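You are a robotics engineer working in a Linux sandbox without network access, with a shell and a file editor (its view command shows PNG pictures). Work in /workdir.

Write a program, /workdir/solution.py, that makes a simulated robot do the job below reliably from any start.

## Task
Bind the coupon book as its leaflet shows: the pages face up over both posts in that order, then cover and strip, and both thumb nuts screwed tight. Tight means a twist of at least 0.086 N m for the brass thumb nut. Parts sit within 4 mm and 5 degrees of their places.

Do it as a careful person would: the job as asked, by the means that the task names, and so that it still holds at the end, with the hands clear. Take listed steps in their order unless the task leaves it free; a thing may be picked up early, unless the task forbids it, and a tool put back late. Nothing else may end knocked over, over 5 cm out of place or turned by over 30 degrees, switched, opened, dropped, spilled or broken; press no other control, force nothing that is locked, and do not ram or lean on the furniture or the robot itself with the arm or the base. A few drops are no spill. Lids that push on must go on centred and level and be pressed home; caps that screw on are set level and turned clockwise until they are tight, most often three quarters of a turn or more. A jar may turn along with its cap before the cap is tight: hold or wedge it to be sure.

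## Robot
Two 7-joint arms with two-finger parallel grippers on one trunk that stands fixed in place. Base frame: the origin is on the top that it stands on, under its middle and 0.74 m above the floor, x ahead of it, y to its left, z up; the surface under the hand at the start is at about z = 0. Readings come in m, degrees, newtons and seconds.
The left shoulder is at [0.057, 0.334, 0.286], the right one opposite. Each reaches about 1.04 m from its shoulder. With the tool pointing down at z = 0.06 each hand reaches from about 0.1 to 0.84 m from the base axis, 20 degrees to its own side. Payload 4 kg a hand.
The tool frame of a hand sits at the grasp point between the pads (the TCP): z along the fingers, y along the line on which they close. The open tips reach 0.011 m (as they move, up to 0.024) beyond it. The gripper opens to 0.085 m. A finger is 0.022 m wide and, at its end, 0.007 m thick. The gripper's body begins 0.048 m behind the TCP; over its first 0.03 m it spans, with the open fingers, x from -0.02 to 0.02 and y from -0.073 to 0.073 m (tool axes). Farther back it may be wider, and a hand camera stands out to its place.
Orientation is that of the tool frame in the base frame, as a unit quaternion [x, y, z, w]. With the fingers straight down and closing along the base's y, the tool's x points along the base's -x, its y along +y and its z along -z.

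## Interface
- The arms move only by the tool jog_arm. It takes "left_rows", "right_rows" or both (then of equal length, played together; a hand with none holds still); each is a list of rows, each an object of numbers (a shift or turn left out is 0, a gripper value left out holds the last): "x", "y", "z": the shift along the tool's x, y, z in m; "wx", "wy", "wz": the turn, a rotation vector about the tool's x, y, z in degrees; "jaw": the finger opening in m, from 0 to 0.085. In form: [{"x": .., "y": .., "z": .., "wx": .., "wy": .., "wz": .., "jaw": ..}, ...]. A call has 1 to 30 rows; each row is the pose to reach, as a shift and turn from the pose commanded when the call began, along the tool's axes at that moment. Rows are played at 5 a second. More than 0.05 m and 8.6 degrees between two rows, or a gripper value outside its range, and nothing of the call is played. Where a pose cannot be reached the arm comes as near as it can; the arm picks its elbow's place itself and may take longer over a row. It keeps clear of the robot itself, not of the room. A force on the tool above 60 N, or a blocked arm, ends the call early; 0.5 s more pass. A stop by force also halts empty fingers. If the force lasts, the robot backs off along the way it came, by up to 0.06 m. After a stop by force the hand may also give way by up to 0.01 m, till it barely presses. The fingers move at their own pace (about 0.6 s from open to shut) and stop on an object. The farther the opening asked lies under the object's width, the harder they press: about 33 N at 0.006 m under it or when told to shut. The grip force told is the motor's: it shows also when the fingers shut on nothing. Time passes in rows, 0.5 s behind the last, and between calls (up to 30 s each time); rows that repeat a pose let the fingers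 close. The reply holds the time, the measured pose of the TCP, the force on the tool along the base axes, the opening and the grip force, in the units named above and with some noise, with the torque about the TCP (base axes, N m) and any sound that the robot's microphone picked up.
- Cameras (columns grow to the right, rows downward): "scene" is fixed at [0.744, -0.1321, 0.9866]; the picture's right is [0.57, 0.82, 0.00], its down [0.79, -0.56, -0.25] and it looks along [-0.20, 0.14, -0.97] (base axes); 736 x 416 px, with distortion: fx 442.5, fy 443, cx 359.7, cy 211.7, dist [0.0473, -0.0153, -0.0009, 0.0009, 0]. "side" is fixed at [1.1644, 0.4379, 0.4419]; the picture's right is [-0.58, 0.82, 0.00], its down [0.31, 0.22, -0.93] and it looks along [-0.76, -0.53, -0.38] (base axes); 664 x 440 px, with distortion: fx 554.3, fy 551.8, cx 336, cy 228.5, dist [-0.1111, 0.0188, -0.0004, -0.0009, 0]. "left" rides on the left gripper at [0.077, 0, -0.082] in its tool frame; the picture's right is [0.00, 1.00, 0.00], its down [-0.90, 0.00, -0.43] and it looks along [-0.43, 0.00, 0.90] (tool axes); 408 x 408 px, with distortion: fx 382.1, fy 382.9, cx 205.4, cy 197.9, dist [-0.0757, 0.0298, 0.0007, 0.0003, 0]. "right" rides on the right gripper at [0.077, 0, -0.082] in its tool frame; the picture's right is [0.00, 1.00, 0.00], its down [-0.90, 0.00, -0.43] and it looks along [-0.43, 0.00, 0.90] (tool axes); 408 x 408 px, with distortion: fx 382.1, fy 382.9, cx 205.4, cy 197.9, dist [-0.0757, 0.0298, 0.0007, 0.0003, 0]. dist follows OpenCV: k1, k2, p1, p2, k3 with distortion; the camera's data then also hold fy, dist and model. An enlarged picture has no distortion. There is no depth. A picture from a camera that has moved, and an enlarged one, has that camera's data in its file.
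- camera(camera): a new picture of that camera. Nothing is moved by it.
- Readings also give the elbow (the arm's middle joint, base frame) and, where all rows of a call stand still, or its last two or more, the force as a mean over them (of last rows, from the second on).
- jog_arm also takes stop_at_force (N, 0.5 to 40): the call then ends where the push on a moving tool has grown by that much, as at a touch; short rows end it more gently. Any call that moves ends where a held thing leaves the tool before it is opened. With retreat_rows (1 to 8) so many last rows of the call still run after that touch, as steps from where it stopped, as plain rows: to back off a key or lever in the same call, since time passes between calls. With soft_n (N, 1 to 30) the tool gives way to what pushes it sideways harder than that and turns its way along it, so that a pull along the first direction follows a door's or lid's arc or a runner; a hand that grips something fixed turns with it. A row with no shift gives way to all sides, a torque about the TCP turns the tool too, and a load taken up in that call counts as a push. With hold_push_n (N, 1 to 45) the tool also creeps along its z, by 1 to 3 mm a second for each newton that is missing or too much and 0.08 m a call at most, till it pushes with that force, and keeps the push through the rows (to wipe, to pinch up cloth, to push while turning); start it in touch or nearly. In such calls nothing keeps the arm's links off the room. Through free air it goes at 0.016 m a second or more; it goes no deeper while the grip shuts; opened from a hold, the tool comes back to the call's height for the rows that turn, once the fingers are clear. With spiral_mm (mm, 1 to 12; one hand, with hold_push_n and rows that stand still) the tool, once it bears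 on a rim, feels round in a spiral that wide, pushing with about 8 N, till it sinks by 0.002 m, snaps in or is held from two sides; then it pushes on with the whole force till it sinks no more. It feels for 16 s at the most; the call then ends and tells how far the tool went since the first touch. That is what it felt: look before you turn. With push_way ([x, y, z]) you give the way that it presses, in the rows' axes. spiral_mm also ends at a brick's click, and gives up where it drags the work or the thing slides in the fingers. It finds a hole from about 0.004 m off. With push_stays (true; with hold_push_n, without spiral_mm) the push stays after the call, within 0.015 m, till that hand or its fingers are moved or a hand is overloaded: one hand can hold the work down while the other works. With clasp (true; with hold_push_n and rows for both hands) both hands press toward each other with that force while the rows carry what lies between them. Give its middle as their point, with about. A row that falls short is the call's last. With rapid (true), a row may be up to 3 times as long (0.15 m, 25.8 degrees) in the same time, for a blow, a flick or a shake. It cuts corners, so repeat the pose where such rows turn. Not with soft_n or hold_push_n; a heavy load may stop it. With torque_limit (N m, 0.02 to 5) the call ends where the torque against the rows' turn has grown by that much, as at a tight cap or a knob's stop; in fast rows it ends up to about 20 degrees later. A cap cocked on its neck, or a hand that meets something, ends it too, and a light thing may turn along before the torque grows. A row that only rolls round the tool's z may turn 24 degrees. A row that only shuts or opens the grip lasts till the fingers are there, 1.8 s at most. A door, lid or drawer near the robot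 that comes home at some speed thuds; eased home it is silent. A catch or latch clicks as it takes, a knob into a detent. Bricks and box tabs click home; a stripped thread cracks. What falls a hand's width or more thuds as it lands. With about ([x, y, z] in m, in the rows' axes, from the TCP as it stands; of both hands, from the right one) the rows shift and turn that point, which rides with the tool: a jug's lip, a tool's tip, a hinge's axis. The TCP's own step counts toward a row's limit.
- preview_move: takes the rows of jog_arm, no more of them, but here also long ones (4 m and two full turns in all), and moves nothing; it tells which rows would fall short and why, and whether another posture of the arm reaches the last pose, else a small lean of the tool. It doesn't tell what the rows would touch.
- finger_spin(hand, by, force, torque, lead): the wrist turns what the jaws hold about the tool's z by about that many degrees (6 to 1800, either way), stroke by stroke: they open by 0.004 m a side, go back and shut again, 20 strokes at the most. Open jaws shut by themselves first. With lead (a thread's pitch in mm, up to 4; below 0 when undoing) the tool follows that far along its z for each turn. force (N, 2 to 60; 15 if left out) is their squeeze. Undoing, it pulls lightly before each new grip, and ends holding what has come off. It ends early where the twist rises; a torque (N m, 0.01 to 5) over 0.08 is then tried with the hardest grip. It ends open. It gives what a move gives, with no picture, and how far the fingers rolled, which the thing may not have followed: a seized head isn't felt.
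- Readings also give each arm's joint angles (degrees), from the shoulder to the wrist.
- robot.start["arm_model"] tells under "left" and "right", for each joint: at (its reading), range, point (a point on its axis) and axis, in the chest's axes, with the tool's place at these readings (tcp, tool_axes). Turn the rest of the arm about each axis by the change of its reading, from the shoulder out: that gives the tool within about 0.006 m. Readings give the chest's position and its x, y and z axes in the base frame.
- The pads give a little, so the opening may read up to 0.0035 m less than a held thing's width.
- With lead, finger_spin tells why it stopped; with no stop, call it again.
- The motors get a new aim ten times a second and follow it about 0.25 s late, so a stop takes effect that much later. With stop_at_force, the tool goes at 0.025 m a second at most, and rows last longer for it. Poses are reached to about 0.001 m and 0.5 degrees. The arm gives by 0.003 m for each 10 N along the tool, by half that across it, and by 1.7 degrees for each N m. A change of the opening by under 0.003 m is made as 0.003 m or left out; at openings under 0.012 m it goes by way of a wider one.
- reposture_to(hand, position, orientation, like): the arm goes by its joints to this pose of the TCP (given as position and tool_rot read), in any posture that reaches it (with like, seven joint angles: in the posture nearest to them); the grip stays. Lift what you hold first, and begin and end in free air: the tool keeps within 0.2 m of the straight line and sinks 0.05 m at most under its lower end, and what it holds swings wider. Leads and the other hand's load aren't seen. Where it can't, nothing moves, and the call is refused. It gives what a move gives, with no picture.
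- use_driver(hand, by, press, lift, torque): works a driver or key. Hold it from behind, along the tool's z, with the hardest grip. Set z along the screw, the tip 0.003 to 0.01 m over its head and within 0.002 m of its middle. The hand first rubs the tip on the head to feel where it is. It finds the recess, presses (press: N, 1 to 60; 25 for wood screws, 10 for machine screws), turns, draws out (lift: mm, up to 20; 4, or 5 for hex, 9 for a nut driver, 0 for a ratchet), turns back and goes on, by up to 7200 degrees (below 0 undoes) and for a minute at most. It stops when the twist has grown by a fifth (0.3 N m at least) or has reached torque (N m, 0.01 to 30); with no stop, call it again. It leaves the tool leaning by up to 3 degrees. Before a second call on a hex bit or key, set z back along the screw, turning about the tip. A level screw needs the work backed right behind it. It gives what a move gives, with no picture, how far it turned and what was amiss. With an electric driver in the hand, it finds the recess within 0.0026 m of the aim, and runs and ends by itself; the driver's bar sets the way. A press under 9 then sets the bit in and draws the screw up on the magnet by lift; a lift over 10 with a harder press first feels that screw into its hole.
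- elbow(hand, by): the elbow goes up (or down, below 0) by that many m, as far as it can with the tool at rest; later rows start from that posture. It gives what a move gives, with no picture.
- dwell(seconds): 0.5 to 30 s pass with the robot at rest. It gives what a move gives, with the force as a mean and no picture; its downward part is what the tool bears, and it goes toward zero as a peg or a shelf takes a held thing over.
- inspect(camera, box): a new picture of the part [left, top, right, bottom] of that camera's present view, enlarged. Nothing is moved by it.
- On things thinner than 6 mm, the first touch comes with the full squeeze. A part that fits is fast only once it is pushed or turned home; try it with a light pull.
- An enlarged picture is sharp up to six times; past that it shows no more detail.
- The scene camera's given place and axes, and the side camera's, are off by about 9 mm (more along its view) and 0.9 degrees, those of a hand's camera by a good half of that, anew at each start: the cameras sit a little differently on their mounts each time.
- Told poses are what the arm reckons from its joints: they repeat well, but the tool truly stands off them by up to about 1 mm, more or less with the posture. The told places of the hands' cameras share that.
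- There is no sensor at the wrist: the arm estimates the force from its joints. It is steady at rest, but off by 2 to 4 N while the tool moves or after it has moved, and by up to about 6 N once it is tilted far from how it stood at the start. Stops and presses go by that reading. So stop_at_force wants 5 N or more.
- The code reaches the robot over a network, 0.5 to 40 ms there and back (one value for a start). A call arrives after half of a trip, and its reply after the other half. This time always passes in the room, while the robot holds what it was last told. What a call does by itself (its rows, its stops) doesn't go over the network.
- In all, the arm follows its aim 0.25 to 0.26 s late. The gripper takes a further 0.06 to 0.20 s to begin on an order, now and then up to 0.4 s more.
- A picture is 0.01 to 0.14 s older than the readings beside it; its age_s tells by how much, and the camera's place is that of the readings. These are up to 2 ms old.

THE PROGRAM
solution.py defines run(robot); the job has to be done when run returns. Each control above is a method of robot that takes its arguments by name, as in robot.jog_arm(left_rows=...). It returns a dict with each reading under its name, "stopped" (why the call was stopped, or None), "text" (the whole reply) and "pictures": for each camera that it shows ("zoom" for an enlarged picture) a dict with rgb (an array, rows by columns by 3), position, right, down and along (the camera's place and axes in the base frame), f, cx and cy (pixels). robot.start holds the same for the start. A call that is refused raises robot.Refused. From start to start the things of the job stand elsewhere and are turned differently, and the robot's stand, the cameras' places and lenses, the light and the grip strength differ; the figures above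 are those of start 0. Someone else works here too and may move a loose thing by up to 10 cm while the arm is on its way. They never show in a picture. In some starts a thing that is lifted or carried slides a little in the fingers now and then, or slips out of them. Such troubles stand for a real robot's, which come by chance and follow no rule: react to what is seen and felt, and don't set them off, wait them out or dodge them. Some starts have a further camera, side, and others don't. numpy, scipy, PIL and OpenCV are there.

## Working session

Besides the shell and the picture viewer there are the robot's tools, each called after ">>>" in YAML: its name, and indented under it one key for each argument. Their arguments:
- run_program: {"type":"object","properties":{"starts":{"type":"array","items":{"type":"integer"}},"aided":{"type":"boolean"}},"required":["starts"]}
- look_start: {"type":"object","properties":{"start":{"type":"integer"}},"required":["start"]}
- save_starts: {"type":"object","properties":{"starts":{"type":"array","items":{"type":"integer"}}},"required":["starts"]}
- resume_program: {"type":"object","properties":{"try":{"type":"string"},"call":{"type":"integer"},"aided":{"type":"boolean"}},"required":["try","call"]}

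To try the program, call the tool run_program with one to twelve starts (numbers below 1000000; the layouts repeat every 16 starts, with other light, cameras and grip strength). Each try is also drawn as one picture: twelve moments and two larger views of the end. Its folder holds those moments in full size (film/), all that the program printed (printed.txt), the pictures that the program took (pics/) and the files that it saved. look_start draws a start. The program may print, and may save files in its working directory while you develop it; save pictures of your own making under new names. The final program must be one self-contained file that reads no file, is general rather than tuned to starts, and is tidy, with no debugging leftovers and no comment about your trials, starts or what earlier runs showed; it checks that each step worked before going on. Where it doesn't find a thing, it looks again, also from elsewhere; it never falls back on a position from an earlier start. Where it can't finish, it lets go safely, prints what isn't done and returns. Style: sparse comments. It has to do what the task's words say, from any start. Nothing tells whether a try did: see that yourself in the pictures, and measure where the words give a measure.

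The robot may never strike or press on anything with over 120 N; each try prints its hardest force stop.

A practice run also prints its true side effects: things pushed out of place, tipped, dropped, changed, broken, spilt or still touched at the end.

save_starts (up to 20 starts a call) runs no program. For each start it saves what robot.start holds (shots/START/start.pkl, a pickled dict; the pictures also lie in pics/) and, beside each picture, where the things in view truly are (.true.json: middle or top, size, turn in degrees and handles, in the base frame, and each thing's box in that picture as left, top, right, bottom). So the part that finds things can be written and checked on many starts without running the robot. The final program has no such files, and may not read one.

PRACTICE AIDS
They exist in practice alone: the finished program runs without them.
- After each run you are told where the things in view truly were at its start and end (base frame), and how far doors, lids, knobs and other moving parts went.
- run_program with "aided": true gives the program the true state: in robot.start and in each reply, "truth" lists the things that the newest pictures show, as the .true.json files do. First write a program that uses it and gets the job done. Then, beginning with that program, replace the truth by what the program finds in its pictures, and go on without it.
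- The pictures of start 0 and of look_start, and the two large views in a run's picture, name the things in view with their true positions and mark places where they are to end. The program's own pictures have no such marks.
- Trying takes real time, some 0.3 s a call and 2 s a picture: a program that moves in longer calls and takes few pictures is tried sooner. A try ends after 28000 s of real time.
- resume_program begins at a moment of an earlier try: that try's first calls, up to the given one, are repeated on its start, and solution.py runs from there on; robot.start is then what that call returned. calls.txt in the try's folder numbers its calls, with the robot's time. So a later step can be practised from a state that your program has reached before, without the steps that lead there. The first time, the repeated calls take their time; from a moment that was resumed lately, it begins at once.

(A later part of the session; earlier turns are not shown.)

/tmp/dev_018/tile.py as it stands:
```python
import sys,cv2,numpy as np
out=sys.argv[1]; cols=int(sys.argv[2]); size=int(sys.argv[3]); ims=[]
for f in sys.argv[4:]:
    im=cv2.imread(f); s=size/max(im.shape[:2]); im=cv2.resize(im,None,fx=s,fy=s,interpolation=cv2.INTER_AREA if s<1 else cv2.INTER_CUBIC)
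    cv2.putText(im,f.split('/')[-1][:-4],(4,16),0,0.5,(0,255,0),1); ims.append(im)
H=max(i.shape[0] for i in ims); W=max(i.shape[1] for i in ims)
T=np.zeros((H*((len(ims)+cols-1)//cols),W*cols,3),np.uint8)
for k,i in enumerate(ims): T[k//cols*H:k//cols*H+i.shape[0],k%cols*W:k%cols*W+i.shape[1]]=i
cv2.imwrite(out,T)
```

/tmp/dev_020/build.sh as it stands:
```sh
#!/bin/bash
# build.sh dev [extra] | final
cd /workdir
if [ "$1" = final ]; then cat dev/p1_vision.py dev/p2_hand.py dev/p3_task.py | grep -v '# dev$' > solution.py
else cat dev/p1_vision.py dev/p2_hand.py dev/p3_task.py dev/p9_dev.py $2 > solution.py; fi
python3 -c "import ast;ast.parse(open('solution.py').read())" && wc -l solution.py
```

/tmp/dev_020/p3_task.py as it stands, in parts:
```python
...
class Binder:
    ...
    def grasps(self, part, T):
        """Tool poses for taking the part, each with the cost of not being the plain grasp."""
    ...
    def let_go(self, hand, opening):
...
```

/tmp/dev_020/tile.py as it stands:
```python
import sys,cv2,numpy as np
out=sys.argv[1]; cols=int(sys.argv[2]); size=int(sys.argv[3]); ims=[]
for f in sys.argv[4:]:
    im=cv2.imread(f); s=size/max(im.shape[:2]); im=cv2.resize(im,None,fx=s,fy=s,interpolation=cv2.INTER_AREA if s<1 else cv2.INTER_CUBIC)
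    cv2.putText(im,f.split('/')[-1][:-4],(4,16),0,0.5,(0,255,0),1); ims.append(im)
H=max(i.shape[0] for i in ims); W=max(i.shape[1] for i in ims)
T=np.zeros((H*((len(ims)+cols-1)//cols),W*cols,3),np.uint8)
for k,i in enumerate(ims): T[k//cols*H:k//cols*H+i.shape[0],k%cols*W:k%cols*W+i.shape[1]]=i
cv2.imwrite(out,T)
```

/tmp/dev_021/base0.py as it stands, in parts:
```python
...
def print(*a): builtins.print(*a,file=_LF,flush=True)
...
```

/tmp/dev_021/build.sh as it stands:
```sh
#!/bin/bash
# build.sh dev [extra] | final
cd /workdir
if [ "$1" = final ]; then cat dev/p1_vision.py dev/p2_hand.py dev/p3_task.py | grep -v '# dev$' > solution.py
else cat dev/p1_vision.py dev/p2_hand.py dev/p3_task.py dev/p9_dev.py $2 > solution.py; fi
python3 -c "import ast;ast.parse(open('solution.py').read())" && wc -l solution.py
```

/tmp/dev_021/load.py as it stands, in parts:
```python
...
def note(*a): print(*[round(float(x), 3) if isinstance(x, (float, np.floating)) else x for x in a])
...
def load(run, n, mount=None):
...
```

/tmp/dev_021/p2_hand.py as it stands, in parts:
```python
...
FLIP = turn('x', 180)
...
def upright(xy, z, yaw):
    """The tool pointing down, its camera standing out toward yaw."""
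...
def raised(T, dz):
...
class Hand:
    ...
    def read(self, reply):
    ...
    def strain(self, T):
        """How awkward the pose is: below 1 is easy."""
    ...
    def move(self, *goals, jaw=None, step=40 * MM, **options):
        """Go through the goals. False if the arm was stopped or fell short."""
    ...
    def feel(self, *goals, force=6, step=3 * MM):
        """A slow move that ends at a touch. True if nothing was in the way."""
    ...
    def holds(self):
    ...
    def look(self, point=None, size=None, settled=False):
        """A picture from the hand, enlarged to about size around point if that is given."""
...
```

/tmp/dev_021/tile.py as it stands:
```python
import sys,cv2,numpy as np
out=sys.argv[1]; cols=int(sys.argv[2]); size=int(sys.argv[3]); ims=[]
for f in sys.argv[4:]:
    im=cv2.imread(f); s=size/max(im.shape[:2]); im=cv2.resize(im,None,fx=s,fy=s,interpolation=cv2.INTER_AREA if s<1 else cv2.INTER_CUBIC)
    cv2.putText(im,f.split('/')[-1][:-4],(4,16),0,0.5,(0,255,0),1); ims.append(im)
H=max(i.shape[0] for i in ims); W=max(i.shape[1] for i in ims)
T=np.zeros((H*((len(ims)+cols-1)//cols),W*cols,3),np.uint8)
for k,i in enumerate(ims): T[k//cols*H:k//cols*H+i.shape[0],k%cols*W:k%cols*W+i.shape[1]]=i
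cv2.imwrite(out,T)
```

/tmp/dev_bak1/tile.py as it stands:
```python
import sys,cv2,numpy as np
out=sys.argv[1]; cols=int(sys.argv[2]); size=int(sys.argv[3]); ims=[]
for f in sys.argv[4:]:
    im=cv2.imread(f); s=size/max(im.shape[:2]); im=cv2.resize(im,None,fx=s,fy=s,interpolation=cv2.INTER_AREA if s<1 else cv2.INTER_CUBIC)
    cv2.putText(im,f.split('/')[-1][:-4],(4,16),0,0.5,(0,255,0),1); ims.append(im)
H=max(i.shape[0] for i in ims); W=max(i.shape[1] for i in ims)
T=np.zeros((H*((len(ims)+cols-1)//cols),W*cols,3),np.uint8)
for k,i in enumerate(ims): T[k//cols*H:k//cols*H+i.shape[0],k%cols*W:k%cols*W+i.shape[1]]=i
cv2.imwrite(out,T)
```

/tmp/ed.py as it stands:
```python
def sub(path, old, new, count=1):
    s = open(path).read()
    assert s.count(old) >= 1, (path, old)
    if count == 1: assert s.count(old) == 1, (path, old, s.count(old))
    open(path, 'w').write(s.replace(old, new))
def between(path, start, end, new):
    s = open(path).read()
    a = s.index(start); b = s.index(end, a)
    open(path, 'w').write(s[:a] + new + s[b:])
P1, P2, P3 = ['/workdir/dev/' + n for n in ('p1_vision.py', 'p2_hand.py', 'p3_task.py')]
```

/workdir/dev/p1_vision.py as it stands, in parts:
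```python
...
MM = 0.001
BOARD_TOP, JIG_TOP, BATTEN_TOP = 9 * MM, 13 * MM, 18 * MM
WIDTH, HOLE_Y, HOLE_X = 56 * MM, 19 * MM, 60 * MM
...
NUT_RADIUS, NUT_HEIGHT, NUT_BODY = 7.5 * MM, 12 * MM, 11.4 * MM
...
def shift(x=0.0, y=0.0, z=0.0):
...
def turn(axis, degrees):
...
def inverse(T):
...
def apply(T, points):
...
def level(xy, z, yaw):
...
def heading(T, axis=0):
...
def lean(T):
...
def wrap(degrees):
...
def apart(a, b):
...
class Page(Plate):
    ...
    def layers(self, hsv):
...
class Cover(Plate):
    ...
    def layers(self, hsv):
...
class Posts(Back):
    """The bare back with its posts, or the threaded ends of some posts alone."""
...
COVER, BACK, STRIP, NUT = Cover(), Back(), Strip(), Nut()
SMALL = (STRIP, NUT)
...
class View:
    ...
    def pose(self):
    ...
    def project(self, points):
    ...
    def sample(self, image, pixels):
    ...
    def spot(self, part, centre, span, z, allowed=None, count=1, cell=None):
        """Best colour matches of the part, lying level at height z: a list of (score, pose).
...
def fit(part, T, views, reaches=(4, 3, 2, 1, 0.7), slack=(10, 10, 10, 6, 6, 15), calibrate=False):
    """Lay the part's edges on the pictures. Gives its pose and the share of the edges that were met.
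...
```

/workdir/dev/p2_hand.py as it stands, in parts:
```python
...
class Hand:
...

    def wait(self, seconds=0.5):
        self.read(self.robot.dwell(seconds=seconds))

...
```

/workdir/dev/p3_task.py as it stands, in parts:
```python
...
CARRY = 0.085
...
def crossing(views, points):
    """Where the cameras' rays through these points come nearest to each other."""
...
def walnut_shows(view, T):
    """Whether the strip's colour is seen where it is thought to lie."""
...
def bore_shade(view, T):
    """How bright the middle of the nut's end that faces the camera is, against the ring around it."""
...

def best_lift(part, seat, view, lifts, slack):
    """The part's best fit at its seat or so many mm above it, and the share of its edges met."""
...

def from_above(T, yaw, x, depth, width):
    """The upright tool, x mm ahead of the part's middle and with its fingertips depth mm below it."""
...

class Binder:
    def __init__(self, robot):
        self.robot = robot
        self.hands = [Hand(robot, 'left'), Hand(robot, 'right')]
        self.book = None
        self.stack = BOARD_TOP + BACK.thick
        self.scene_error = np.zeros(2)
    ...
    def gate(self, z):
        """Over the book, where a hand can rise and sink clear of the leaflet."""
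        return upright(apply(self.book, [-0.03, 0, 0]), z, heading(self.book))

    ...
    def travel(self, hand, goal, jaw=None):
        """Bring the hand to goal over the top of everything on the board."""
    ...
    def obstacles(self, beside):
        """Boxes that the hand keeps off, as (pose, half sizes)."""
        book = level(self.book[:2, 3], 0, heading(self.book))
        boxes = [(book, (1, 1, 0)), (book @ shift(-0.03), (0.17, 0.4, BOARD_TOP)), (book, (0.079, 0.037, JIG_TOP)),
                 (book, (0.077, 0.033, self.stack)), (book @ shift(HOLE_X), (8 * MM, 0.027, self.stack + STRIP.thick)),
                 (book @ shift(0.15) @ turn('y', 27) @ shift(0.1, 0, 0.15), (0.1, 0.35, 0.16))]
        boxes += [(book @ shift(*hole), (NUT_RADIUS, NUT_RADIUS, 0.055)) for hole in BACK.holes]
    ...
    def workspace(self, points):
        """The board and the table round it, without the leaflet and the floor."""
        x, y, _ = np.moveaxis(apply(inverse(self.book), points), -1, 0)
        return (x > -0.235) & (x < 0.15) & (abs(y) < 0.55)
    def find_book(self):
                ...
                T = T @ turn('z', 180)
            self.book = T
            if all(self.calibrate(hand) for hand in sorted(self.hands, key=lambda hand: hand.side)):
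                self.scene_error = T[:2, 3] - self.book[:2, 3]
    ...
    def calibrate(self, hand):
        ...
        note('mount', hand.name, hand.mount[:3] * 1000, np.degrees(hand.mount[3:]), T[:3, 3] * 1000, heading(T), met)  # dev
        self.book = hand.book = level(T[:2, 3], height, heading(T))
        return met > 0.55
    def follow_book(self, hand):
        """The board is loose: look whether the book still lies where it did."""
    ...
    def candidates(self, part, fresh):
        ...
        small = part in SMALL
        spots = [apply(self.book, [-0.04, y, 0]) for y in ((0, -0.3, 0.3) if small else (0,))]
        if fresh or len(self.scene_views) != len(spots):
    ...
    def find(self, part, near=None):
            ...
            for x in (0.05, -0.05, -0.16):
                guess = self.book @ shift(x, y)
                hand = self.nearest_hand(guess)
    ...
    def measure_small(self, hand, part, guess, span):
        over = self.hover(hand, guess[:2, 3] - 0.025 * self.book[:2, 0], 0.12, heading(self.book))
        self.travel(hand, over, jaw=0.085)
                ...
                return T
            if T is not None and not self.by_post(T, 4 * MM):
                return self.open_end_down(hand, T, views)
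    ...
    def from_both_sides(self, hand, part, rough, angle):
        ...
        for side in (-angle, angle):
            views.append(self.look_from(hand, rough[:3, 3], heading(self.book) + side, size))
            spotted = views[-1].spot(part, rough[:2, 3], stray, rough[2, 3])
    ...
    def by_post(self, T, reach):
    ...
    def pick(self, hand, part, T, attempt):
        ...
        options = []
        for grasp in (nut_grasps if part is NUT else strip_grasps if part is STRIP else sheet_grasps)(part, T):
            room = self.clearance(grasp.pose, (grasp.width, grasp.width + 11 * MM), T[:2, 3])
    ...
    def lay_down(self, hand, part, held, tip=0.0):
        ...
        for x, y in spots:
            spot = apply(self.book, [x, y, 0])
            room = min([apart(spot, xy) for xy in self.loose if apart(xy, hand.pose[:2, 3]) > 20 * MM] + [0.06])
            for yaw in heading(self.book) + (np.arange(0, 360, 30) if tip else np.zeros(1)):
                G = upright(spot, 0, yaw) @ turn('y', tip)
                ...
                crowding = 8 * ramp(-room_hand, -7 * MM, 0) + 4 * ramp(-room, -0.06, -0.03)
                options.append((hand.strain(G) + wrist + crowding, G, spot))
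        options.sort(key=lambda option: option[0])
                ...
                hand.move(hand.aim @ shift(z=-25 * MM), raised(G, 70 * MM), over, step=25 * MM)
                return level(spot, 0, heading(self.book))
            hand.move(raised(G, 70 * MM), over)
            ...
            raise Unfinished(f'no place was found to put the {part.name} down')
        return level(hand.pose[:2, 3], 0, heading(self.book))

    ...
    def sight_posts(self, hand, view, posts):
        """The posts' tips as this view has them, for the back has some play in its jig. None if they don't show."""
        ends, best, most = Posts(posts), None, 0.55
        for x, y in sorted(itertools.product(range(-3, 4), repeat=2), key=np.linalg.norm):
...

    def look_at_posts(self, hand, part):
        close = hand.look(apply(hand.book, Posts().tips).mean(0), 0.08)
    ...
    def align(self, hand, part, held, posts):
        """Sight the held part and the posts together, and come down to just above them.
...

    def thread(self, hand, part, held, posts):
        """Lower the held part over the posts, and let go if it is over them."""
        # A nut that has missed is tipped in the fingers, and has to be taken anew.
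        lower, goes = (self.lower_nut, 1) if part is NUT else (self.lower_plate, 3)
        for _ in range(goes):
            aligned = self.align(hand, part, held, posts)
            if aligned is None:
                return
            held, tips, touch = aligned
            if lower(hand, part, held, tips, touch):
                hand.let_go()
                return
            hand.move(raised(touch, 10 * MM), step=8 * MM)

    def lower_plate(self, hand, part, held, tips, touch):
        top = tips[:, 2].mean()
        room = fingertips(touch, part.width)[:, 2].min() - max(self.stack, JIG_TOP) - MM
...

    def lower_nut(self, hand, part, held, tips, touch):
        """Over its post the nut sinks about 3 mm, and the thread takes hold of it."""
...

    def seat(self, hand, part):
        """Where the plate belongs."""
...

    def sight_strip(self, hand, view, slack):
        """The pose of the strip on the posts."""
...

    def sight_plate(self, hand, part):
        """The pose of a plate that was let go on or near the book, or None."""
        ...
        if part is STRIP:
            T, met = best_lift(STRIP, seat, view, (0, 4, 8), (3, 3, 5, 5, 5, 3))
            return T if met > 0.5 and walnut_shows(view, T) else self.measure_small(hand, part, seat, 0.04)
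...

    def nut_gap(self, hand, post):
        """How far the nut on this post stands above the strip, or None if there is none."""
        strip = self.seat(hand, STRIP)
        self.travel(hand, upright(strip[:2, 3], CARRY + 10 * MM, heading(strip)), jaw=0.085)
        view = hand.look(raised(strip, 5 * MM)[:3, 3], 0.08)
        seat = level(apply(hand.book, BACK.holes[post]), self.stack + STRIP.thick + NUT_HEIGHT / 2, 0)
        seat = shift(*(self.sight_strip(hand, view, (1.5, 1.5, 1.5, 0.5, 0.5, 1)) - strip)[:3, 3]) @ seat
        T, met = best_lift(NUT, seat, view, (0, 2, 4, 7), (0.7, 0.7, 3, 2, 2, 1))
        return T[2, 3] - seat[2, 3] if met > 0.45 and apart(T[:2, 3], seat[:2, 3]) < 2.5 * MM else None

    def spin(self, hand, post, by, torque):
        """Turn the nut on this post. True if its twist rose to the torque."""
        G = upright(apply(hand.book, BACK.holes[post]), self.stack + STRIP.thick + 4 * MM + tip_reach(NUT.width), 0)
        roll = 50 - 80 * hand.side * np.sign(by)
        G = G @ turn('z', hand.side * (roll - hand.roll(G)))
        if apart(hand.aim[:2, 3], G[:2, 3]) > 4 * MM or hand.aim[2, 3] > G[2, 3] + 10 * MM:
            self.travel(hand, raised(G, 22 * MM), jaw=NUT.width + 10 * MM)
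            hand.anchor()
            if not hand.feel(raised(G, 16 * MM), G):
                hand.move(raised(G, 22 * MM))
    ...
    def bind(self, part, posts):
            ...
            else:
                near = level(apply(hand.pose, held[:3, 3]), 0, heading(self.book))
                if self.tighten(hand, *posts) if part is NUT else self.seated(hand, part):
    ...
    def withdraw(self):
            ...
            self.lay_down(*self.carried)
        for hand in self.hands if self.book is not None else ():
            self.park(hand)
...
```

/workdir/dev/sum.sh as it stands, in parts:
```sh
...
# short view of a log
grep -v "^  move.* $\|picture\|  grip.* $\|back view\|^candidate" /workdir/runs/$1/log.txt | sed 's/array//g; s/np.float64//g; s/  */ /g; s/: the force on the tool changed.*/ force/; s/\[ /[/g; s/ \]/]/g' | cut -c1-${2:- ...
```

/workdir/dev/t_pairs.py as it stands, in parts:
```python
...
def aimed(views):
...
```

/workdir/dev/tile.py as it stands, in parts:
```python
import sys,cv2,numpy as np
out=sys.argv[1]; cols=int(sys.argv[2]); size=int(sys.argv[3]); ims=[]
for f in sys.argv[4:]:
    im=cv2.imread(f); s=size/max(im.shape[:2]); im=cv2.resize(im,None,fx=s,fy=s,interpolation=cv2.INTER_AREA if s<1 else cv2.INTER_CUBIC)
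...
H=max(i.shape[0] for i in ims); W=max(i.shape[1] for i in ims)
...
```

View /workdir/t.png

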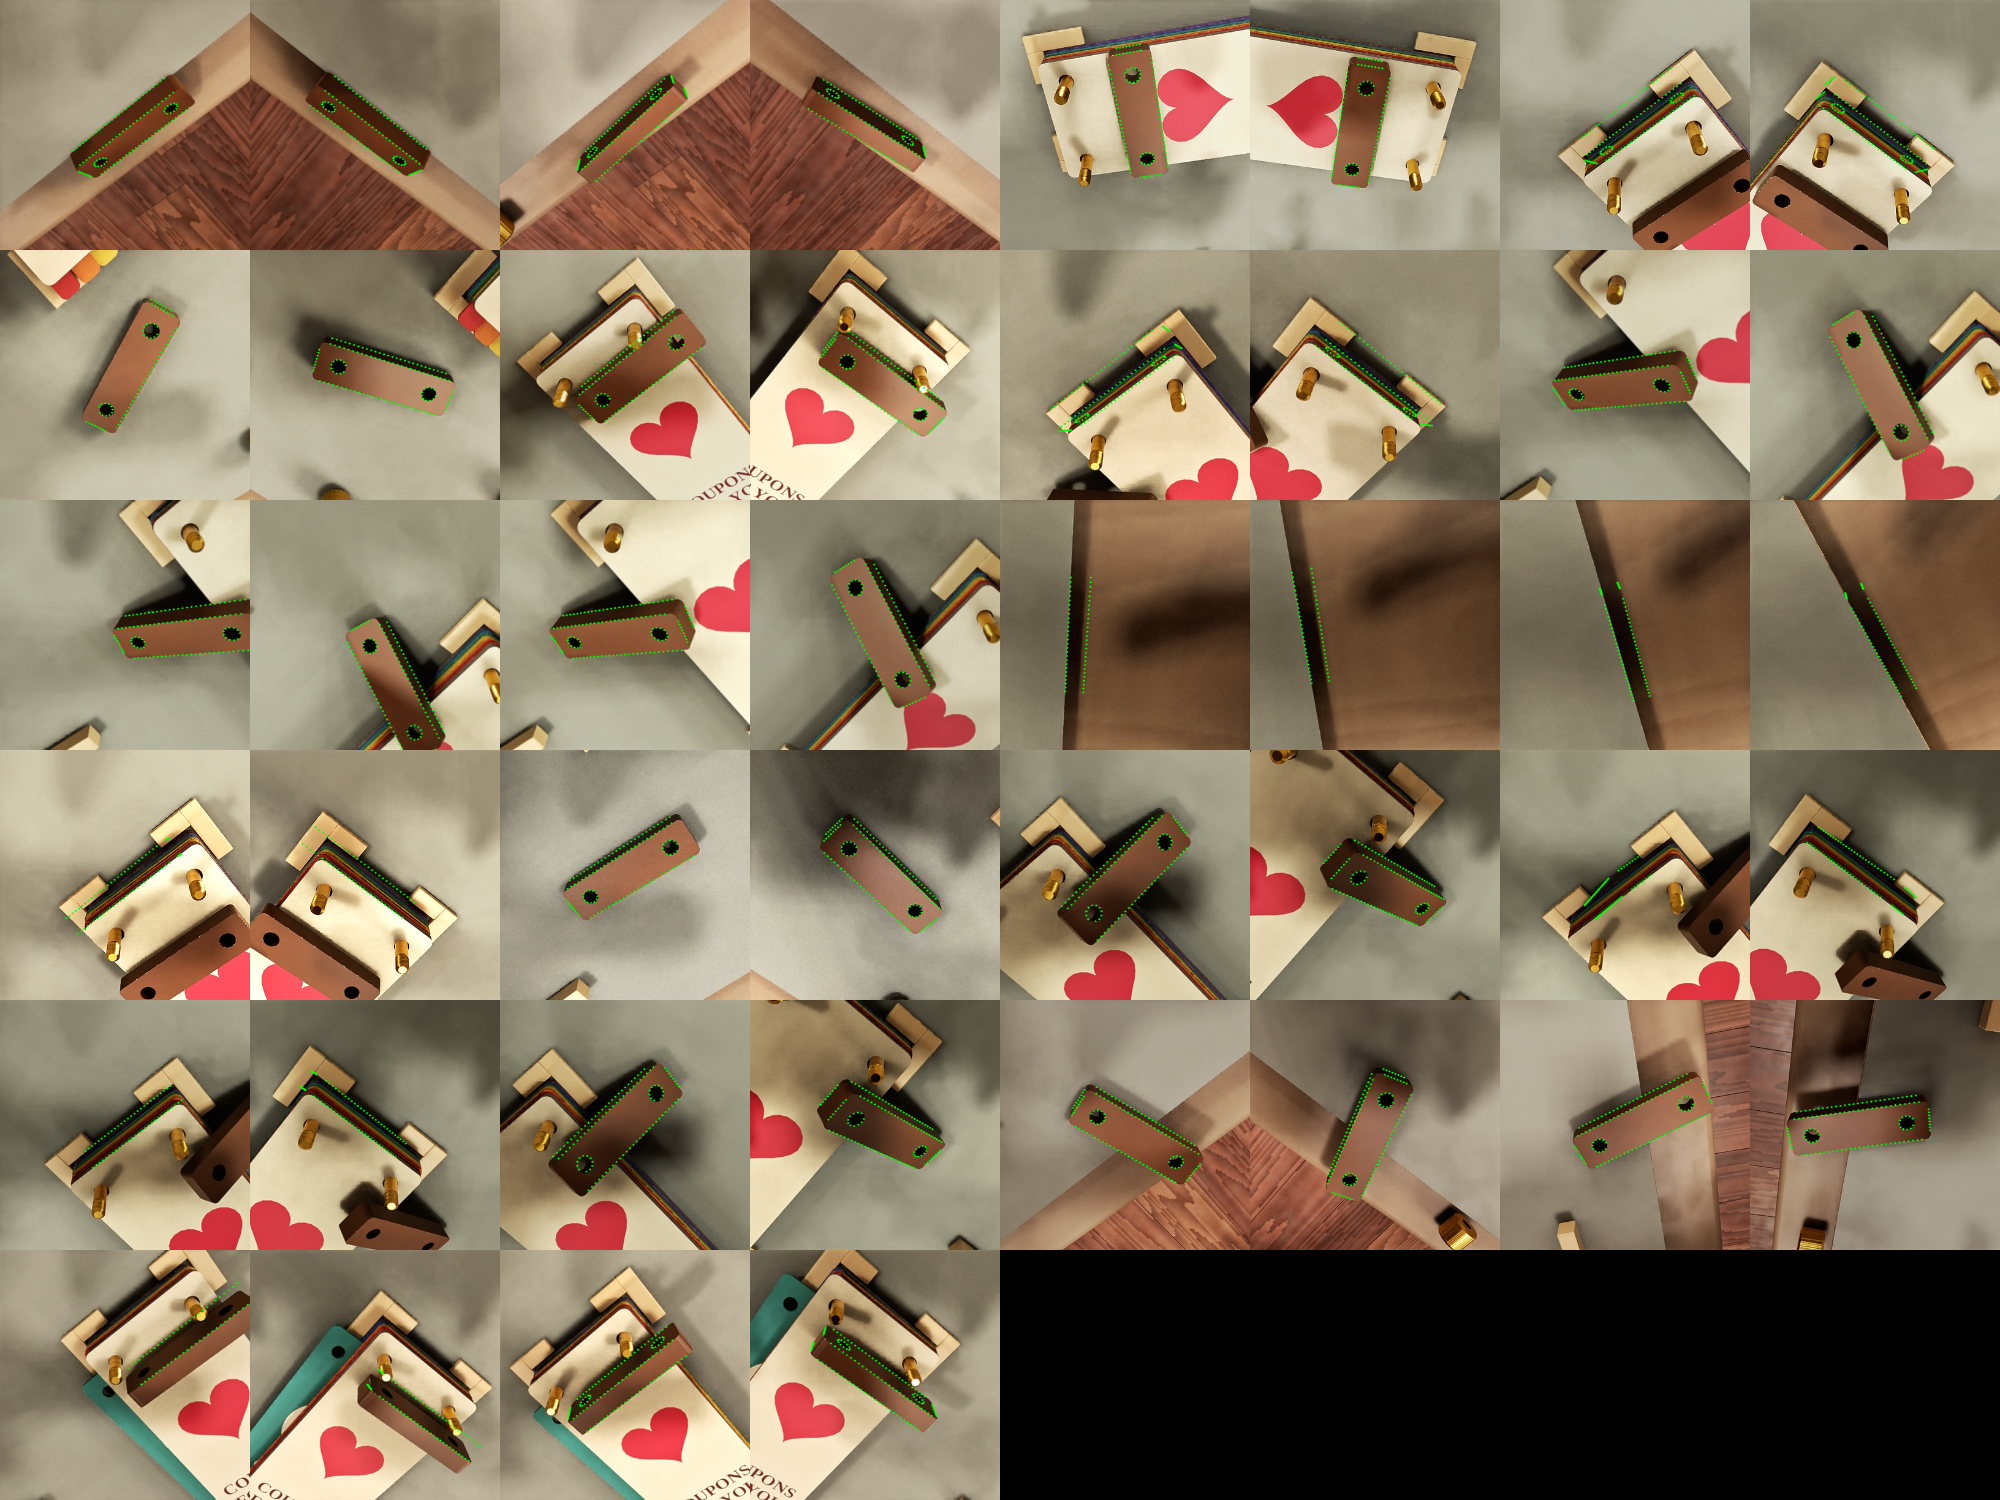

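```bash
cd /workdir; cat > /tmp/e.py <<'EOF'
exec(open('/tmp/ed.py').read())
between(P3, "def walnut_shows(", "def bore_shade(", '''def walnut_shows(view, T):
    """Whether the strip's colour is seen where it is thought to lie."""
    points = [[x * MM, y * MM, 0] for x in (-5, 0, 5) for y in (-26, -11, -7, -3, 3, 7, 11, 26)]
    hsv = cv2.cvtColor(view.sample(view.rgb, view.project(apply(T, points))[None]) / 255, cv2.COLOR_RGB2HSV)
    return np.mean((STRIP.layers(hsv)[0] > 0.2) & (abs(hsv[..., 0] - 16) < 11)) > 0.65


def best_small(part, starts, views):
    """The best credible fit of the strip or a nut from these starts, and the share of its edges met."""
    best, most = starts[0], 0.0
    for start in starts:
        T, _ = fit(part, start, views, reaches=(4, 4, 3, 3, 2.5, 2), slack=(6, 6, 10, 15, 20, 20))
        T, met = fit(part, T, views, reaches=(2.5, 2, 1.5, 1, 0.7), slack=(4, 4, 6, 12, 12, 12))
        if met > most and 2 * MM < T[2, 3] < 55 * MM and (part is NUT or all(walnut_shows(view, T) for view in views)):
            best, most = T, met
        if most > 0.85:
            break
    return best, most


def fit_small(part, views, guesses):
    """The pose of the strip or a nut that lies anyhow and is roughly seen at a guess in each view, or None."""
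    centres = [T[:3, 3] for T in guesses]
    if part is STRIP:
        first, second = map(heading, guesses)
        along = turn('z', first + wrap(2 * (second - first)) / 4)
        ways = [along @ turn('x', slope) @ turn('y', tip) for slope in (0, 22, -22, 45, -45) for tip in range(0, 180, 30)]
    else:
        ways = [np.eye(4)] + [turn('z', angle) @ turn('y', 90) for angle in range(0, 180, 30)]
    places = crossing(views, centres), np.mean(centres, axis=0)
    T, met = best_small(part, [shift(*place) @ way for way in ways for place in places], views)
    if part is STRIP and met:
        T, met = best_small(part, [T @ shift(y=y * MM) for y in (0, 3, -3, 6, -6, 10, -10)], views)
    note('fit', part.name, T[:3, 3] * 1000, heading(T, 1), lean(T), np.array([met]))  # dev
    if met < (0.6 if part is STRIP else 0.45):
        return None
    return T @ FLIP if T[2, 2] < 0 else T


''')
EOF
python3 /tmp/e.py; cat > /tmp/t3.py <<'EOF'
exec(open('/workdir/dev/t_pairs.py').read())
cases = [('018_start21', 85), ('018_start31', 73), ('021_start24', 79), ('021_start24', 81), ('021_start33', 72), ('021_start33', 82), ('021_start39', 95), ('021_start39', 103),('021_start39', 113), ('021_start39', 121), ('021_start39', 142), ('021_start39', 246), ('021_start39', 252), ('021_start41', 82), ('021_start46', 70), ('021_start46', 80), ('021_start46', 88), ('021_start46', 103), ('021_start46', 121), ('021_start58', 76), ('021_start58', 78), ('019_start28', 97), ('019_start28', 122), ('019_start28', 126)]
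from multiprocessing import Pool
def job(a):
    run, n = a
    views = [load(run, n), load(run, n + 1)]
    rough = aimed(views)
    g = [v.spot(STRIP, rough[:2], 0.02, rough[2]) for v in views]
    if not all(g): return run, n, None
    log = []; globals()['note'] = lambda *x: log.append(x); t0 = time.time()
    T = fit_small(STRIP, views, [x[0][1] for x in g])
    return run, n, T is not None, log[-1][2:], round(time.time() - t0, 1)
with Pool(2) as pool:
    for r in pool.imap(job, cases): print(*r)
EOF
OMP_NUM_THREADS=1 OPENBLAS_NUM_THREADS=1 timeout 570 python3 /tmp/t3.py | sed 's/np.float64//g; s/array//g'
```

```text
018_start21 85 True (([ 602.52, -105.77,    7.59]), (-135.36085189819767), (140.9872607276799), ([0.82])) 4.8
018_start31 73 True (([657.58,  73.76,   7.93]), (94.73073359141202), (89.5818050441565), ([0.9])) 0.8
021_start24 79 True (([406.54, 101.61,  32.52]), (90.25402305215458), (0.5087623948643564), ([0.8])) 5.4
021_start24 81 False (([370.03,  98.21,  14.72]), (90.0), (0.0), ([0.])) 6.7
021_start33 72 True (([512.79, -59.82,  12.98]), (-112.8990769239508), (0.9687608916859631), ([0.74])) 5.5
021_start33 82 True (([427.73,  82.9 ,  32.51]), (-133.7150436213011), (1.2943137976236088), ([0.84])) 6.2
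021_start39 95 False (([404.03, -89.5 ,  10.96]), (135.0), (0.0), ([0.])) 6.3
021_start39 103 True (([461.45, -94.05,  26.46]), (114.87328955351187), (26.072159441541825), ([0.82])) 5.0
021_start39 113 True (([461.18, -94.07,  27.22]), (114.98412378491643), (26.397115569795066), ([0.78])) 6.6
021_start39 121 True (([461.83, -93.87,  25.41]), (115.14594352260073), (26.432785280156732), ([0.93])) 6.5
021_start39 142 True (([461.6 , -93.89,  25.79]), (115.17046859994078), (26.610752195665107), ([0.9])) 5.6
021_start39 246 False (([124.6 , 196.64,  26.94]), (-135.24331300799318), (82.30484512187691), ([0.49])) 7.4
021_start39 252 False (([136.67, 212.58,   3.79]), (-134.3881182396313), (89.0784068849246), ([0.])) 6.3
021_start41 82 False (([371.24,  96.65,  15.85]), (90.0), (0.0), ([0.])) 6.5
021_start46 70 True (([503.41, -80.92,  12.71]), (-140.3913267490349), (0.704246066007929), ([0.74])) 7.0
021_start46 80 True (([450.23,  99.76,  26.97]), (-137.95877640711575), (31.216723526293304), ([0.93])) 7.7
021_start46 88 False (([405.36,  89.52,  11.92]), (-135.0), (0.0), ([0.])) 8.3
021_start46 103 False (([405.3 ,  90.25,  11.61]), (-135.0), (0.0), ([0.])) 7.2
021_start46 121 True (([450.36,  99.84,  26.78]), (-138.22351797524527), (31.251386228713326), ([0.78])) 9.9
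021_start58 76 True (([ 549.53, -139.87,   12.73]), (152.49859670332927), (0.2439786861740124), ([0.79])) 7.3
021_start58 78 True (([ 549.54, -139.71,   13.08]), (152.52148391589287), (0.37779162216088424), ([0.9])) 5.5
019_start28 97 True (([388.54, -92.82,  33.46]), (92.46630877713775), (69.42142300559112), ([0.64])) 5.7
019_start28 122 True (([386.81, -97.74,  41.45]), (91.47310098649879), (59.822553237661985), ([0.7])) 6.3
019_start28 126 True (([392.74, -90.54,  36.62]), (92.3277839355958), (89.60314093317469), ([0.92])) 1.0
```

```bash
cd /workdir; cat > /tmp/e.py <<'EOF'
exec(open('/tmp/ed.py').read())
sub(P3, "        T, met = best_small(part, [T @ shift(y=y * MM) for y in (0, 3, -3, 6, -6, 10, -10)], views)",
"        nudges = [shift(y=y * MM) @ turn('y', tip) for tip in (0, 25, -25) for y in (0, 3, -3, 6, -6, 10, -10)]\n        T, met = best_small(part, [T @ nudge for nudge in nudges], views)")
EOF
python3 /tmp/e.py; sed -i "s/^cases = .*/cases = [('019_start28', 97), ('019_start28', 122), ('019_start28', 126), ('021_start39', 246)]/" /tmp/t3.py; OMP_NUM_THREADS=1 python3 /tmp/t3.py | sed 's/np.float64//g; s/array//g'; grep -n "picture\|^lifts\|^spin\|^posts\|^mount" runs/021_start43/log.txt | sed -n '/spin 720/,$p' | cut -c1-80 | head -40; python3 dev/tile.py t.png 2 500 runs/019_start28/v097.png runs/019_start28/v098.png runs/019_start28/v126.png runs/019_start28/v127.png
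```

```text
019_start28 97 True (([ 389.76, -101.7 ,   33.62]), (91.19589555216825), (62.228883838413736), ([0.65])) 7.6
019_start28 122 True (([386.81, -97.74,  41.45]), (91.47310098649879), (59.822553237661985), ([0.7])) 8.1
019_start28 126 True (([392.74, -90.54,  36.62]), (92.3277839355958), (89.60314093317469), ([0.92])) 0.7
021_start39 246 False (([124.67, 196.29,  26.74]), (-135.20434729450002), (84.56944234353111), ([0.49])) 5.8
571:spin 720 0.12 720.0 None [361.7 -36.1  63.2] 1.081 [20.8, 41.2, -35.2, 108.2
574:spin 720 0.12 720.0 None [360.9 -35.5  64.5] 0.697 [20.0, 40.8, -36.7, 109.7
577:spin 720 0.12 694.0 the twist at the wrist rose to the torque asked for [361
580:spin 60 0.16 11.0 the twist at the wrist rose to the torque asked for [361.6
582:  picture 116
583:lifts strip [(array([-0.69,  0.23, -0.35]), np.float64(0.3), 0.8), (array([-
584:lifts nut [(array([ 0.37, -0.12,  0.69]), np.float64(0.2), 0.78), (array([ 0
586:  picture 117
587:  picture 118
588:  picture 119
598:  picture 120
601:  picture 121
603:  picture 122
608:  picture 123
615:  picture 124
617:posts [-0.54 -0.42  0.07] 0.846 (0, 0)
626:  picture 125
627:lifts strip [(array([-0.95, -0.43, -0.68]), np.float64(0.4), 0.72), (array([
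628:lifts nut [(array([-0.27,  0.  , -1.39]), np.float64(0.2), 0.29), (array([0.
632:spin 720 0.12 720.0 None [388.1 -62.1  64.3] 0.229 [16.9, 63.1, -66.2, 89.9,
635:spin 720 0.12 720.0 None [388.7 -62.3  64.6] 0.826 [17.2, 63.1, -65.7, 89.0,
638:spin 720 0.12 680.0 the twist at the wrist rose to the torque asked for [388
641:spin 60 0.16 2.0 the twist at the wrist rose to the torque asked for [388.3 
643:  picture 126
644:lifts strip [(array([-0.11, -0.12, -0.3 ]), np.float64(0.0), 0.29), (array([
645:lifts nut [(array([-0.01,  0.  , -0.01]), np.float64(0.2), 0.24), (array([ 0
647:  picture 127
648:lifts strip [(array([-0.12, -0.09, -0.33]), np.float64(0.0), 0.29), (array([
649:lifts nut [(array([ 0.17, -0.16,  1.81]), np.float64(0.3), 0.3), (array([ 0.
651:  picture 128
657:  picture 129
660:  picture 130
662:  picture 131
665:  picture 132
667:  picture 133
670:  picture 134
672:  picture 135
675:  picture 136
676:  picture 137
677:  picture 138
```

View /workdir/t.png

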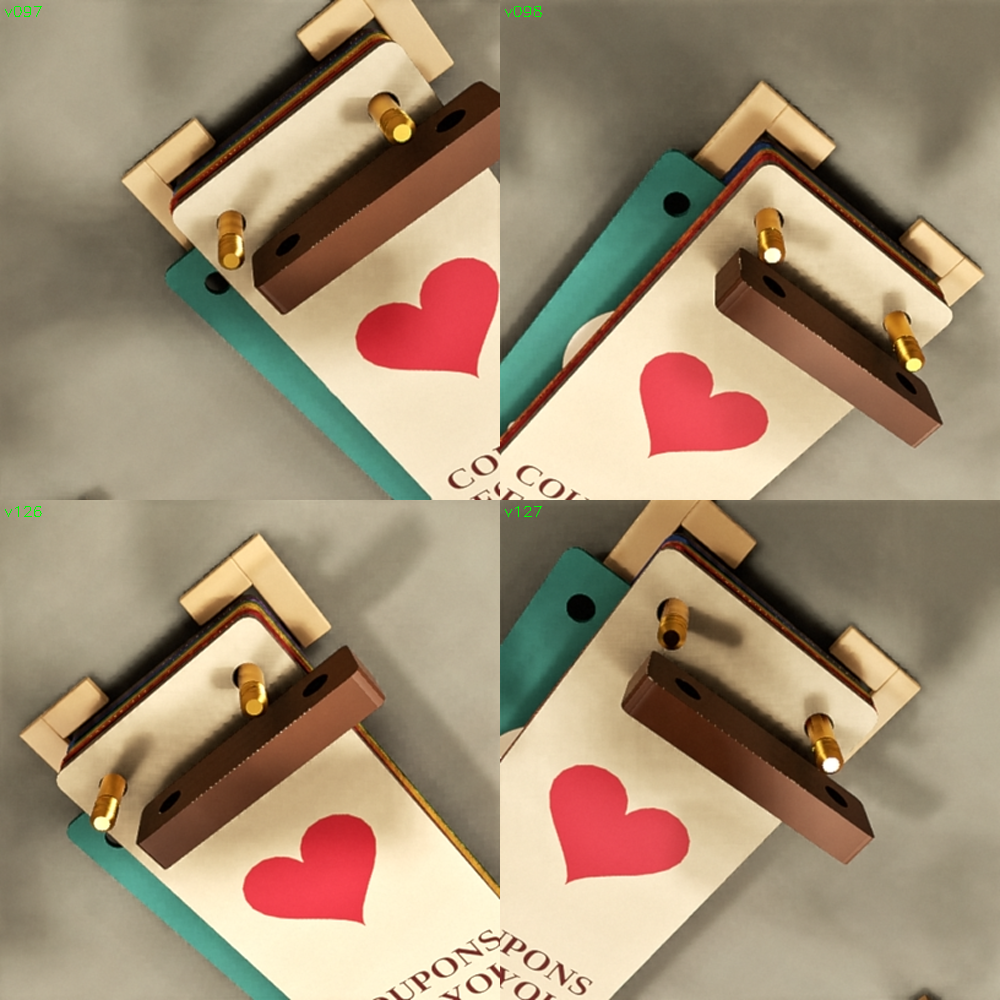

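```bash
cd /workdir; cat > /tmp/e.py <<'EOF'
exec(open('/tmp/ed.py').read())
sub(P3, "        nudges = [shift(y=y * MM) @ turn('y', tip) for tip in (0, 25, -25) for y in (0, 3, -3, 6, -6, 10, -10)]\n        T, met = best_small(part, [T @ nudge for nudge in nudges], views)",
"        T, met = best_small(part, [T @ shift(y=y * MM) for y in (0, 3, -3, 6, -6, 10, -10)], views)")

# one local search for posts, strip and nut
between(P3, "def best_lift(", "def from_above(", '''def fit_around(part, seat, view, slack, spread=0, lifts=(0,), reaches=(2, 1.5, 1, 0.7, 0.5)):
    """The part's best fit from starts up to spread mm round its seat and so many mm above it, and the share met."""
    best, most = seat, 0.0
    for x, y in sorted(itertools.product(range(-spread, spread + 1), repeat=2), key=np.linalg.norm):
        for z in lifts:
            T, met = fit(part, seat @ shift(x * MM, y * MM, z * MM), [view], reaches=reaches, slack=slack)
            if met > most:
                best, most = T, met
        if most > 0.72:
            break
    note('around', part.name, apply(inverse(seat), best[:3, 3]) * 1000, lean(best), most, (x, y))  # dev
    return best, most


''')
between(P3, "        ends, best, most = Posts(posts), None, 0.55", "    def look_at_posts(", '''        ends = Posts(posts)
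        T, met = fit_around(ends, hand.book, view, (1.5, 1.5, 0.7, 0.3, 0.1, 1), 3, reaches=(1.5, 1.2, 1, 0.7, 0.5, 0.4))
        return apply(T, ends.tips) if met > 0.55 else None

''')
sub(P3, "            T, met = best_lift(STRIP, seat, view, (0, 4, 8), (3, 3, 5, 5, 5, 3))", "            T, met = fit_around(STRIP, seat, view, (3, 3, 5, 5, 5, 3), 1, lifts=(0, 4, 8))")
between(P3, "    def sight_strip(", "    def sight_plate(", "")
between(P3, "    def nut_gap(", "    def spin(", '''    def nut_gap(self, hand, post):
        """How far the nut on this post stands above the strip, or None if there is none."""
        for yaw in (0, 40, -40):
            if yaw:
                self.follow_book(hand)
            seat = self.seat(hand, STRIP)
            self.travel(hand, upright(seat[:2, 3], CARRY + 10 * MM, heading(seat) + yaw), jaw=0.085)
            view = hand.look(raised(seat, 5 * MM)[:3, 3], 0.08)
            strip, met = fit_around(STRIP, seat, view, (1.5, 1.5, 0.5, 0.5, 0.5, 1.5), 3)
            if met < 0.45:
                continue
            hand.book = level(apply(strip, [-HOLE_X, 0, 0]), hand.book[2, 3], heading(strip))
            seat = strip @ shift(*STRIP.holes[post]) @ shift(z=(STRIP.thick + NUT_HEIGHT) / 2)
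            T, met = fit_around(NUT, seat, view, (0.7, 0.7, 3, 2, 2, 1), lifts=(0, 2, 4, 7))
            if met > 0.45 and apart(T[:2, 3], seat[:2, 3]) < 2.5 * MM:
                return T[2, 3] - seat[2, 3]
        return None

''')

# nut: press, feel round if it stands on the rim, always let go
between(P3, "    def thread(", "    def lower_plate(", '''    def thread(self, hand, part, held, posts):
        """Lower the held part over the posts, and let go if it is over them."""
        for _ in range(3):
            aligned = self.align(hand, part, held, posts)
            if aligned is None:
                return
            held, tips, touch = aligned
            if part is NUT:
                self.lower_nut(hand, touch)
            # A nut is never lifted again: if the thread has hold of it, the book would come along.
            if part is NUT or self.lower_plate(hand, part, held, tips, touch):
                hand.let_go()
                return
            hand.move(raised(touch, 10 * MM), step=8 * MM)

''')
between(P3, "    def lower_nut(", "    def seat(", '''    def lower_nut(self, hand, touch):
        """Over its post the nut sinks about 3 mm. If it stands on the post's tip, the hand feels round."""
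        hand.feel(raised(touch, 0.7 * MM), raised(touch, -7 * MM), force=7, step=1.5 * MM)
        note('sunk', (touch - hand.pose)[2, 3] * 1000)  # dev
        if hand.holds() and touch[2, 3] - hand.pose[2, 3] < 1.2 * MM:
            hand.search(3)

''')
sub(P2, "    def wait(self", '''    def search(self, width):
        """Feel for a hole in a spiral so many mm wide, and press in."""
        self.read(self.robot.jog_arm(**{self.name + '_rows': [{'z': 0.0}] * 3}, hold_push_n=8, spiral_mm=width))
        note('search', (self.pose - self.aim)[:3, 3] * 1000, self.reply['text'])  # dev
        self.aim = self.pose

    def wait(self''')
sub(P3, "            if T is not None and not self.by_post(T, 4 * MM):", "            if T is not None and not self.by_post(T, 8 * MM):")

# the fixed site
sub(P3, "        self.book = None\n        self.stack", "        # The site is where the book lay at first; the board and the leaflet are reckoned from it.\n        self.site = self.book = None\n        self.stack")
sub(P3, "        return upright(apply(self.book, [-0.03, 0, 0]), z, heading(self.book))", "        return upright(apply(self.site, [-0.03, 0, 0]), z, heading(self.site))")
sub(P3, "        book = level(self.book[:2, 3], 0, heading(self.book))\n        boxes = [(book, (1, 1, 0)), (book @ shift(-0.03), (0.17, 0.4, BOARD_TOP)),", "        site, book = (level(T[:2, 3], 0, heading(T)) for T in (self.site, self.book))\n        boxes = [(site, (1, 1, 0)), (site @ shift(-0.03), (0.17, 0.4, BOARD_TOP)),")
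sub(P3, "                 (book @ shift(0.15) @ turn('y', 27)", "                 (site @ shift(0.15) @ turn('y', 27)")
sub(P3, "np.moveaxis(apply(inverse(self.book), points), -1, 0)", "np.moveaxis(apply(inverse(self.site), points), -1, 0)")
sub(P3, "            self.book = T\n            if all(", "            self.site = self.book = T\n            if all(")
sub(P3, "        self.book = hand.book = level(T[:2, 3], height, heading(T))", "        self.site = self.book = hand.book = level(T[:2, 3], height, heading(T))")
sub(P3, "        spots = [apply(self.book, [-0.04, y, 0])", "        spots = [apply(self.site, [-0.04, y, 0])")
sub(P3, "                guess = self.book @ shift(x, y)", "                guess = self.site @ shift(x, y)")
sub(P3, "guess[:2, 3] - 0.025 * self.book[:2, 0], 0.12, heading(self.book))", "guess[:2, 3] - 0.025 * self.site[:2, 0], 0.12, heading(self.site))")
sub(P3, "heading(self.book) + side, size))", "heading(self.site) + side, size))")
sub(P3, "        for hand in self.hands if self.book is not None else ():", "        for hand in self.hands if self.site is not None else ():")

# laying down
sub(P3, "class Binder:\n", '''def grasps(part, T):
    return (nut_grasps if part is NUT else strip_grasps if part is STRIP else sheet_grasps)(part, T)


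class Binder:
''')
sub(P3, "        for grasp in (nut_grasps if part is NUT else strip_grasps if part is STRIP else sheet_grasps)(part, T):", "        for grasp in grasps(part, T):")
sub(P3, "            spot = apply(self.book, [x, y, 0])\n", "            spot = apply(self.site, [x, y, 0])\n")
sub(P3, "            for yaw in heading(self.book) + (np.arange(0, 360, 30) if tip else np.zeros(1)):", "            for yaw in heading(self.site) + np.arange(0, 360, 30 if part in SMALL else 360):")
sub(P3, "                options.append((hand.strain(G) + wrist + crowding, G, spot))", "                again = 0 if tip else min(hand.strain(grasp.pose) + grasp.cost for grasp in grasps(part, G @ held))\n                options.append((hand.strain(G) + wrist + crowding + again + abs(y), G, spot))")
sub(P3, "                return level(spot, 0, heading(self.book))", "                return level(spot, 0, heading(self.site))")
sub(P3, "        return level(hand.pose[:2, 3], 0, heading(self.book))", "        return level(hand.pose[:2, 3], 0, heading(self.site))")
sub(P3, "near = level(apply(hand.pose, held[:3, 3]), 0, heading(self.book))", "near = level(apply(hand.pose, held[:3, 3]), 0, heading(self.site))")
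EOF
python3 /tmp/e.py; grep -n "self.book" dev/p3_task.py; dev/build.sh dev
cat > /tmp/t4.py <<'EOF'
exec(open('/workdir/dev/load.py').read())
import time
book = level([0.41726, -0.00661], 0.0105, -135.25)
for n in (125, 126, 127, 116):
  for d in ([0,0],[2,2],[-2,1]):
    view = load('021_start43', n); t0 = time.time()
    seat = level(apply(book, [HOLE_X + d[0]*MM, d[1]*MM, 0]), 0.029 + 0.004, heading(book))
    strip, met = fit_around(STRIP, seat, view, (1.5, 1.5, 0.5, 0.5, 0.5, 1.5), 3)
    for post in (0, 1):
        s = strip @ shift(*STRIP.holes[post]) @ shift(z=(STRIP.thick + NUT_HEIGHT) / 2)
        fit_around(NUT, s, view, (0.7, 0.7, 3, 2, 2, 1), lifts=(0, 2, 4, 7))
    print(n, time.time() - t0)
EOF
python3 /tmp/t4.py
```

```text
173:        self.site = self.book = None
177:        self.top, self.carried, self.book_checked = BACK, None, False
226:        site, book = (level(T[:2, 3], 0, heading(T)) for T in (self.site, self.book))
278:            self.site = self.book = T
280:                self.scene_error = T[:2, 3] - self.book[:2, 3]
289:        book, views, poses = self.book, [], []
306:        self.site = self.book = hand.book = level(T[:2, 3], height, heading(T))
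314:            T = see_back(view, self.book, 0.12)
316:            T = self.fit_sheet(self.top, view, self.book[:2, 3], 0.12, self.stack - self.top.thick / 2)
318:        self.book_checked = T is not None
320:            self.book = level(T[:2, 3], self.book[2, 3], heading(T))
322:                either.book = self.book
429:        return high if BACK.box(*apply(inverse(self.book), high[:3, 3])[:2]) else T
432:        return min(apart(T[:2, 3], post) for post in apply(self.book, BACK.holes)) < reach
450:            if ahead[2] < self.stack and BACK.box(*apply(inverse(self.book), ahead)[:2]):
616:        if tips is None and not self.book_checked:
758:            if part not in SMALL and on_battens and apart(T[:2, 3], self.book[:2, 3]) > 0.07:
768:        near, self.book_checked = None, False
1464 solution.py
around strip [ 1.11 -0.33 -0.43] 0.346 0.713 (3, 3)
around nut [-0.16  0.43  0.6 ] 0.544 0.682 (0, 0)
around nut [ 0.18 -0.14  5.96] 0.374 0.818 (0, 0)
125 2.012610673904419
around strip [-0.89 -2.33 -0.43] 0.346 0.713 (3, 3)
around nut [-0.16  0.43  0.6 ] 0.544 0.682 (0, 0)
around nut [ 0.18 -0.14  5.96] 0.374 0.818 (0, 0)
125 1.242363452911377
around strip [ 3.11 -1.33 -0.43] 0.346 0.713 (3, 3)
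around nut [-0.16  0.43  0.6 ] 0.544 0.682 (0, 0)
around nut [ 0.18 -0.14  5.96] 0.374 0.818 (0, 0)
125 1.2777519226074219
around strip [ 1.88 -0.02 -0.45] 0.066 0.708 (3, 3)
around nut [0.16 0.37 1.01] 0.029 0.718 (0, 0)
around nut [0.35 0.02 1.19] 0.25 0.8 (0, 0)
126 1.2785654067993164
around strip [-0.12 -2.02 -0.45] 0.066 0.708 (3, 3)
around nut [0.16 0.37 1.01] 0.029 0.718 (0, 0)
around nut [0.35 0.02 1.19] 0.25 0.8 (0, 0)
126 1.028487205505371
around strip [ 3.88 -1.02 -0.45] 0.066 0.708 (3, 3)
around nut [0.16 0.37 1.01] 0.029 0.718 (0, 0)
around nut [0.35 0.02 1.19] 0.25 0.8 (0, 0)
126 1.9540235996246338
around strip [ 1.94 -0.03 -0.43] 0.054 0.701 (3, 3)
around nut [0.12 0.35 0.87] 0.112 0.739 (0, 0)
around nut [0.37 0.01 1.33] 0.479 0.798 (0, 0)
127 2.60528302192688
around strip [-0.06 -2.03 -0.43] 0.054 0.701 (3, 3)
around nut [0.12 0.35 0.87] 0.112 0.739 (0, 0)
around nut [0.37 0.01 1.33] 0.479 0.798 (0, 0)
127 1.7096290588378906
around strip [ 3.94 -1.03 -0.43] 0.054 0.701 (3, 3)
around nut [0.12 0.35 0.87] 0.112 0.739 (0, 0)
around nut [0.37 0.01 1.33] 0.479 0.798 (0, 0)
127 0.8445792198181152
around strip [ 0.9  -0.47 -0.23] 0.25 0.804 (0, 0)
around nut [0.04 0.46 1.11] 0.363 0.794 (0, 0)
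around nut [ 0.14 -0.05 -1.42] 0.257 0.055 (0, 0)
116 0.12325000762939453
around strip [-1.01 -0.96 -0.06] 0.271 0.72 (-1, -1)
around nut [ 0.25 -0.88  1.51] 0.416 0.783 (0, 0)
around nut [-0.19  0.19  9.16] 0.303 0.08 (0, 0)
116 0.20093488693237305
around strip [ 2.9  -1.47 -0.23] 0.25 0.804 (2, -1)
around nut [0.04 0.46 1.11] 0.363 0.794 (0, 0)
around nut [ 0.14 -0.05 -1.42] 0.257 0.055 (0, 0)
116 0.3996927738189697
```

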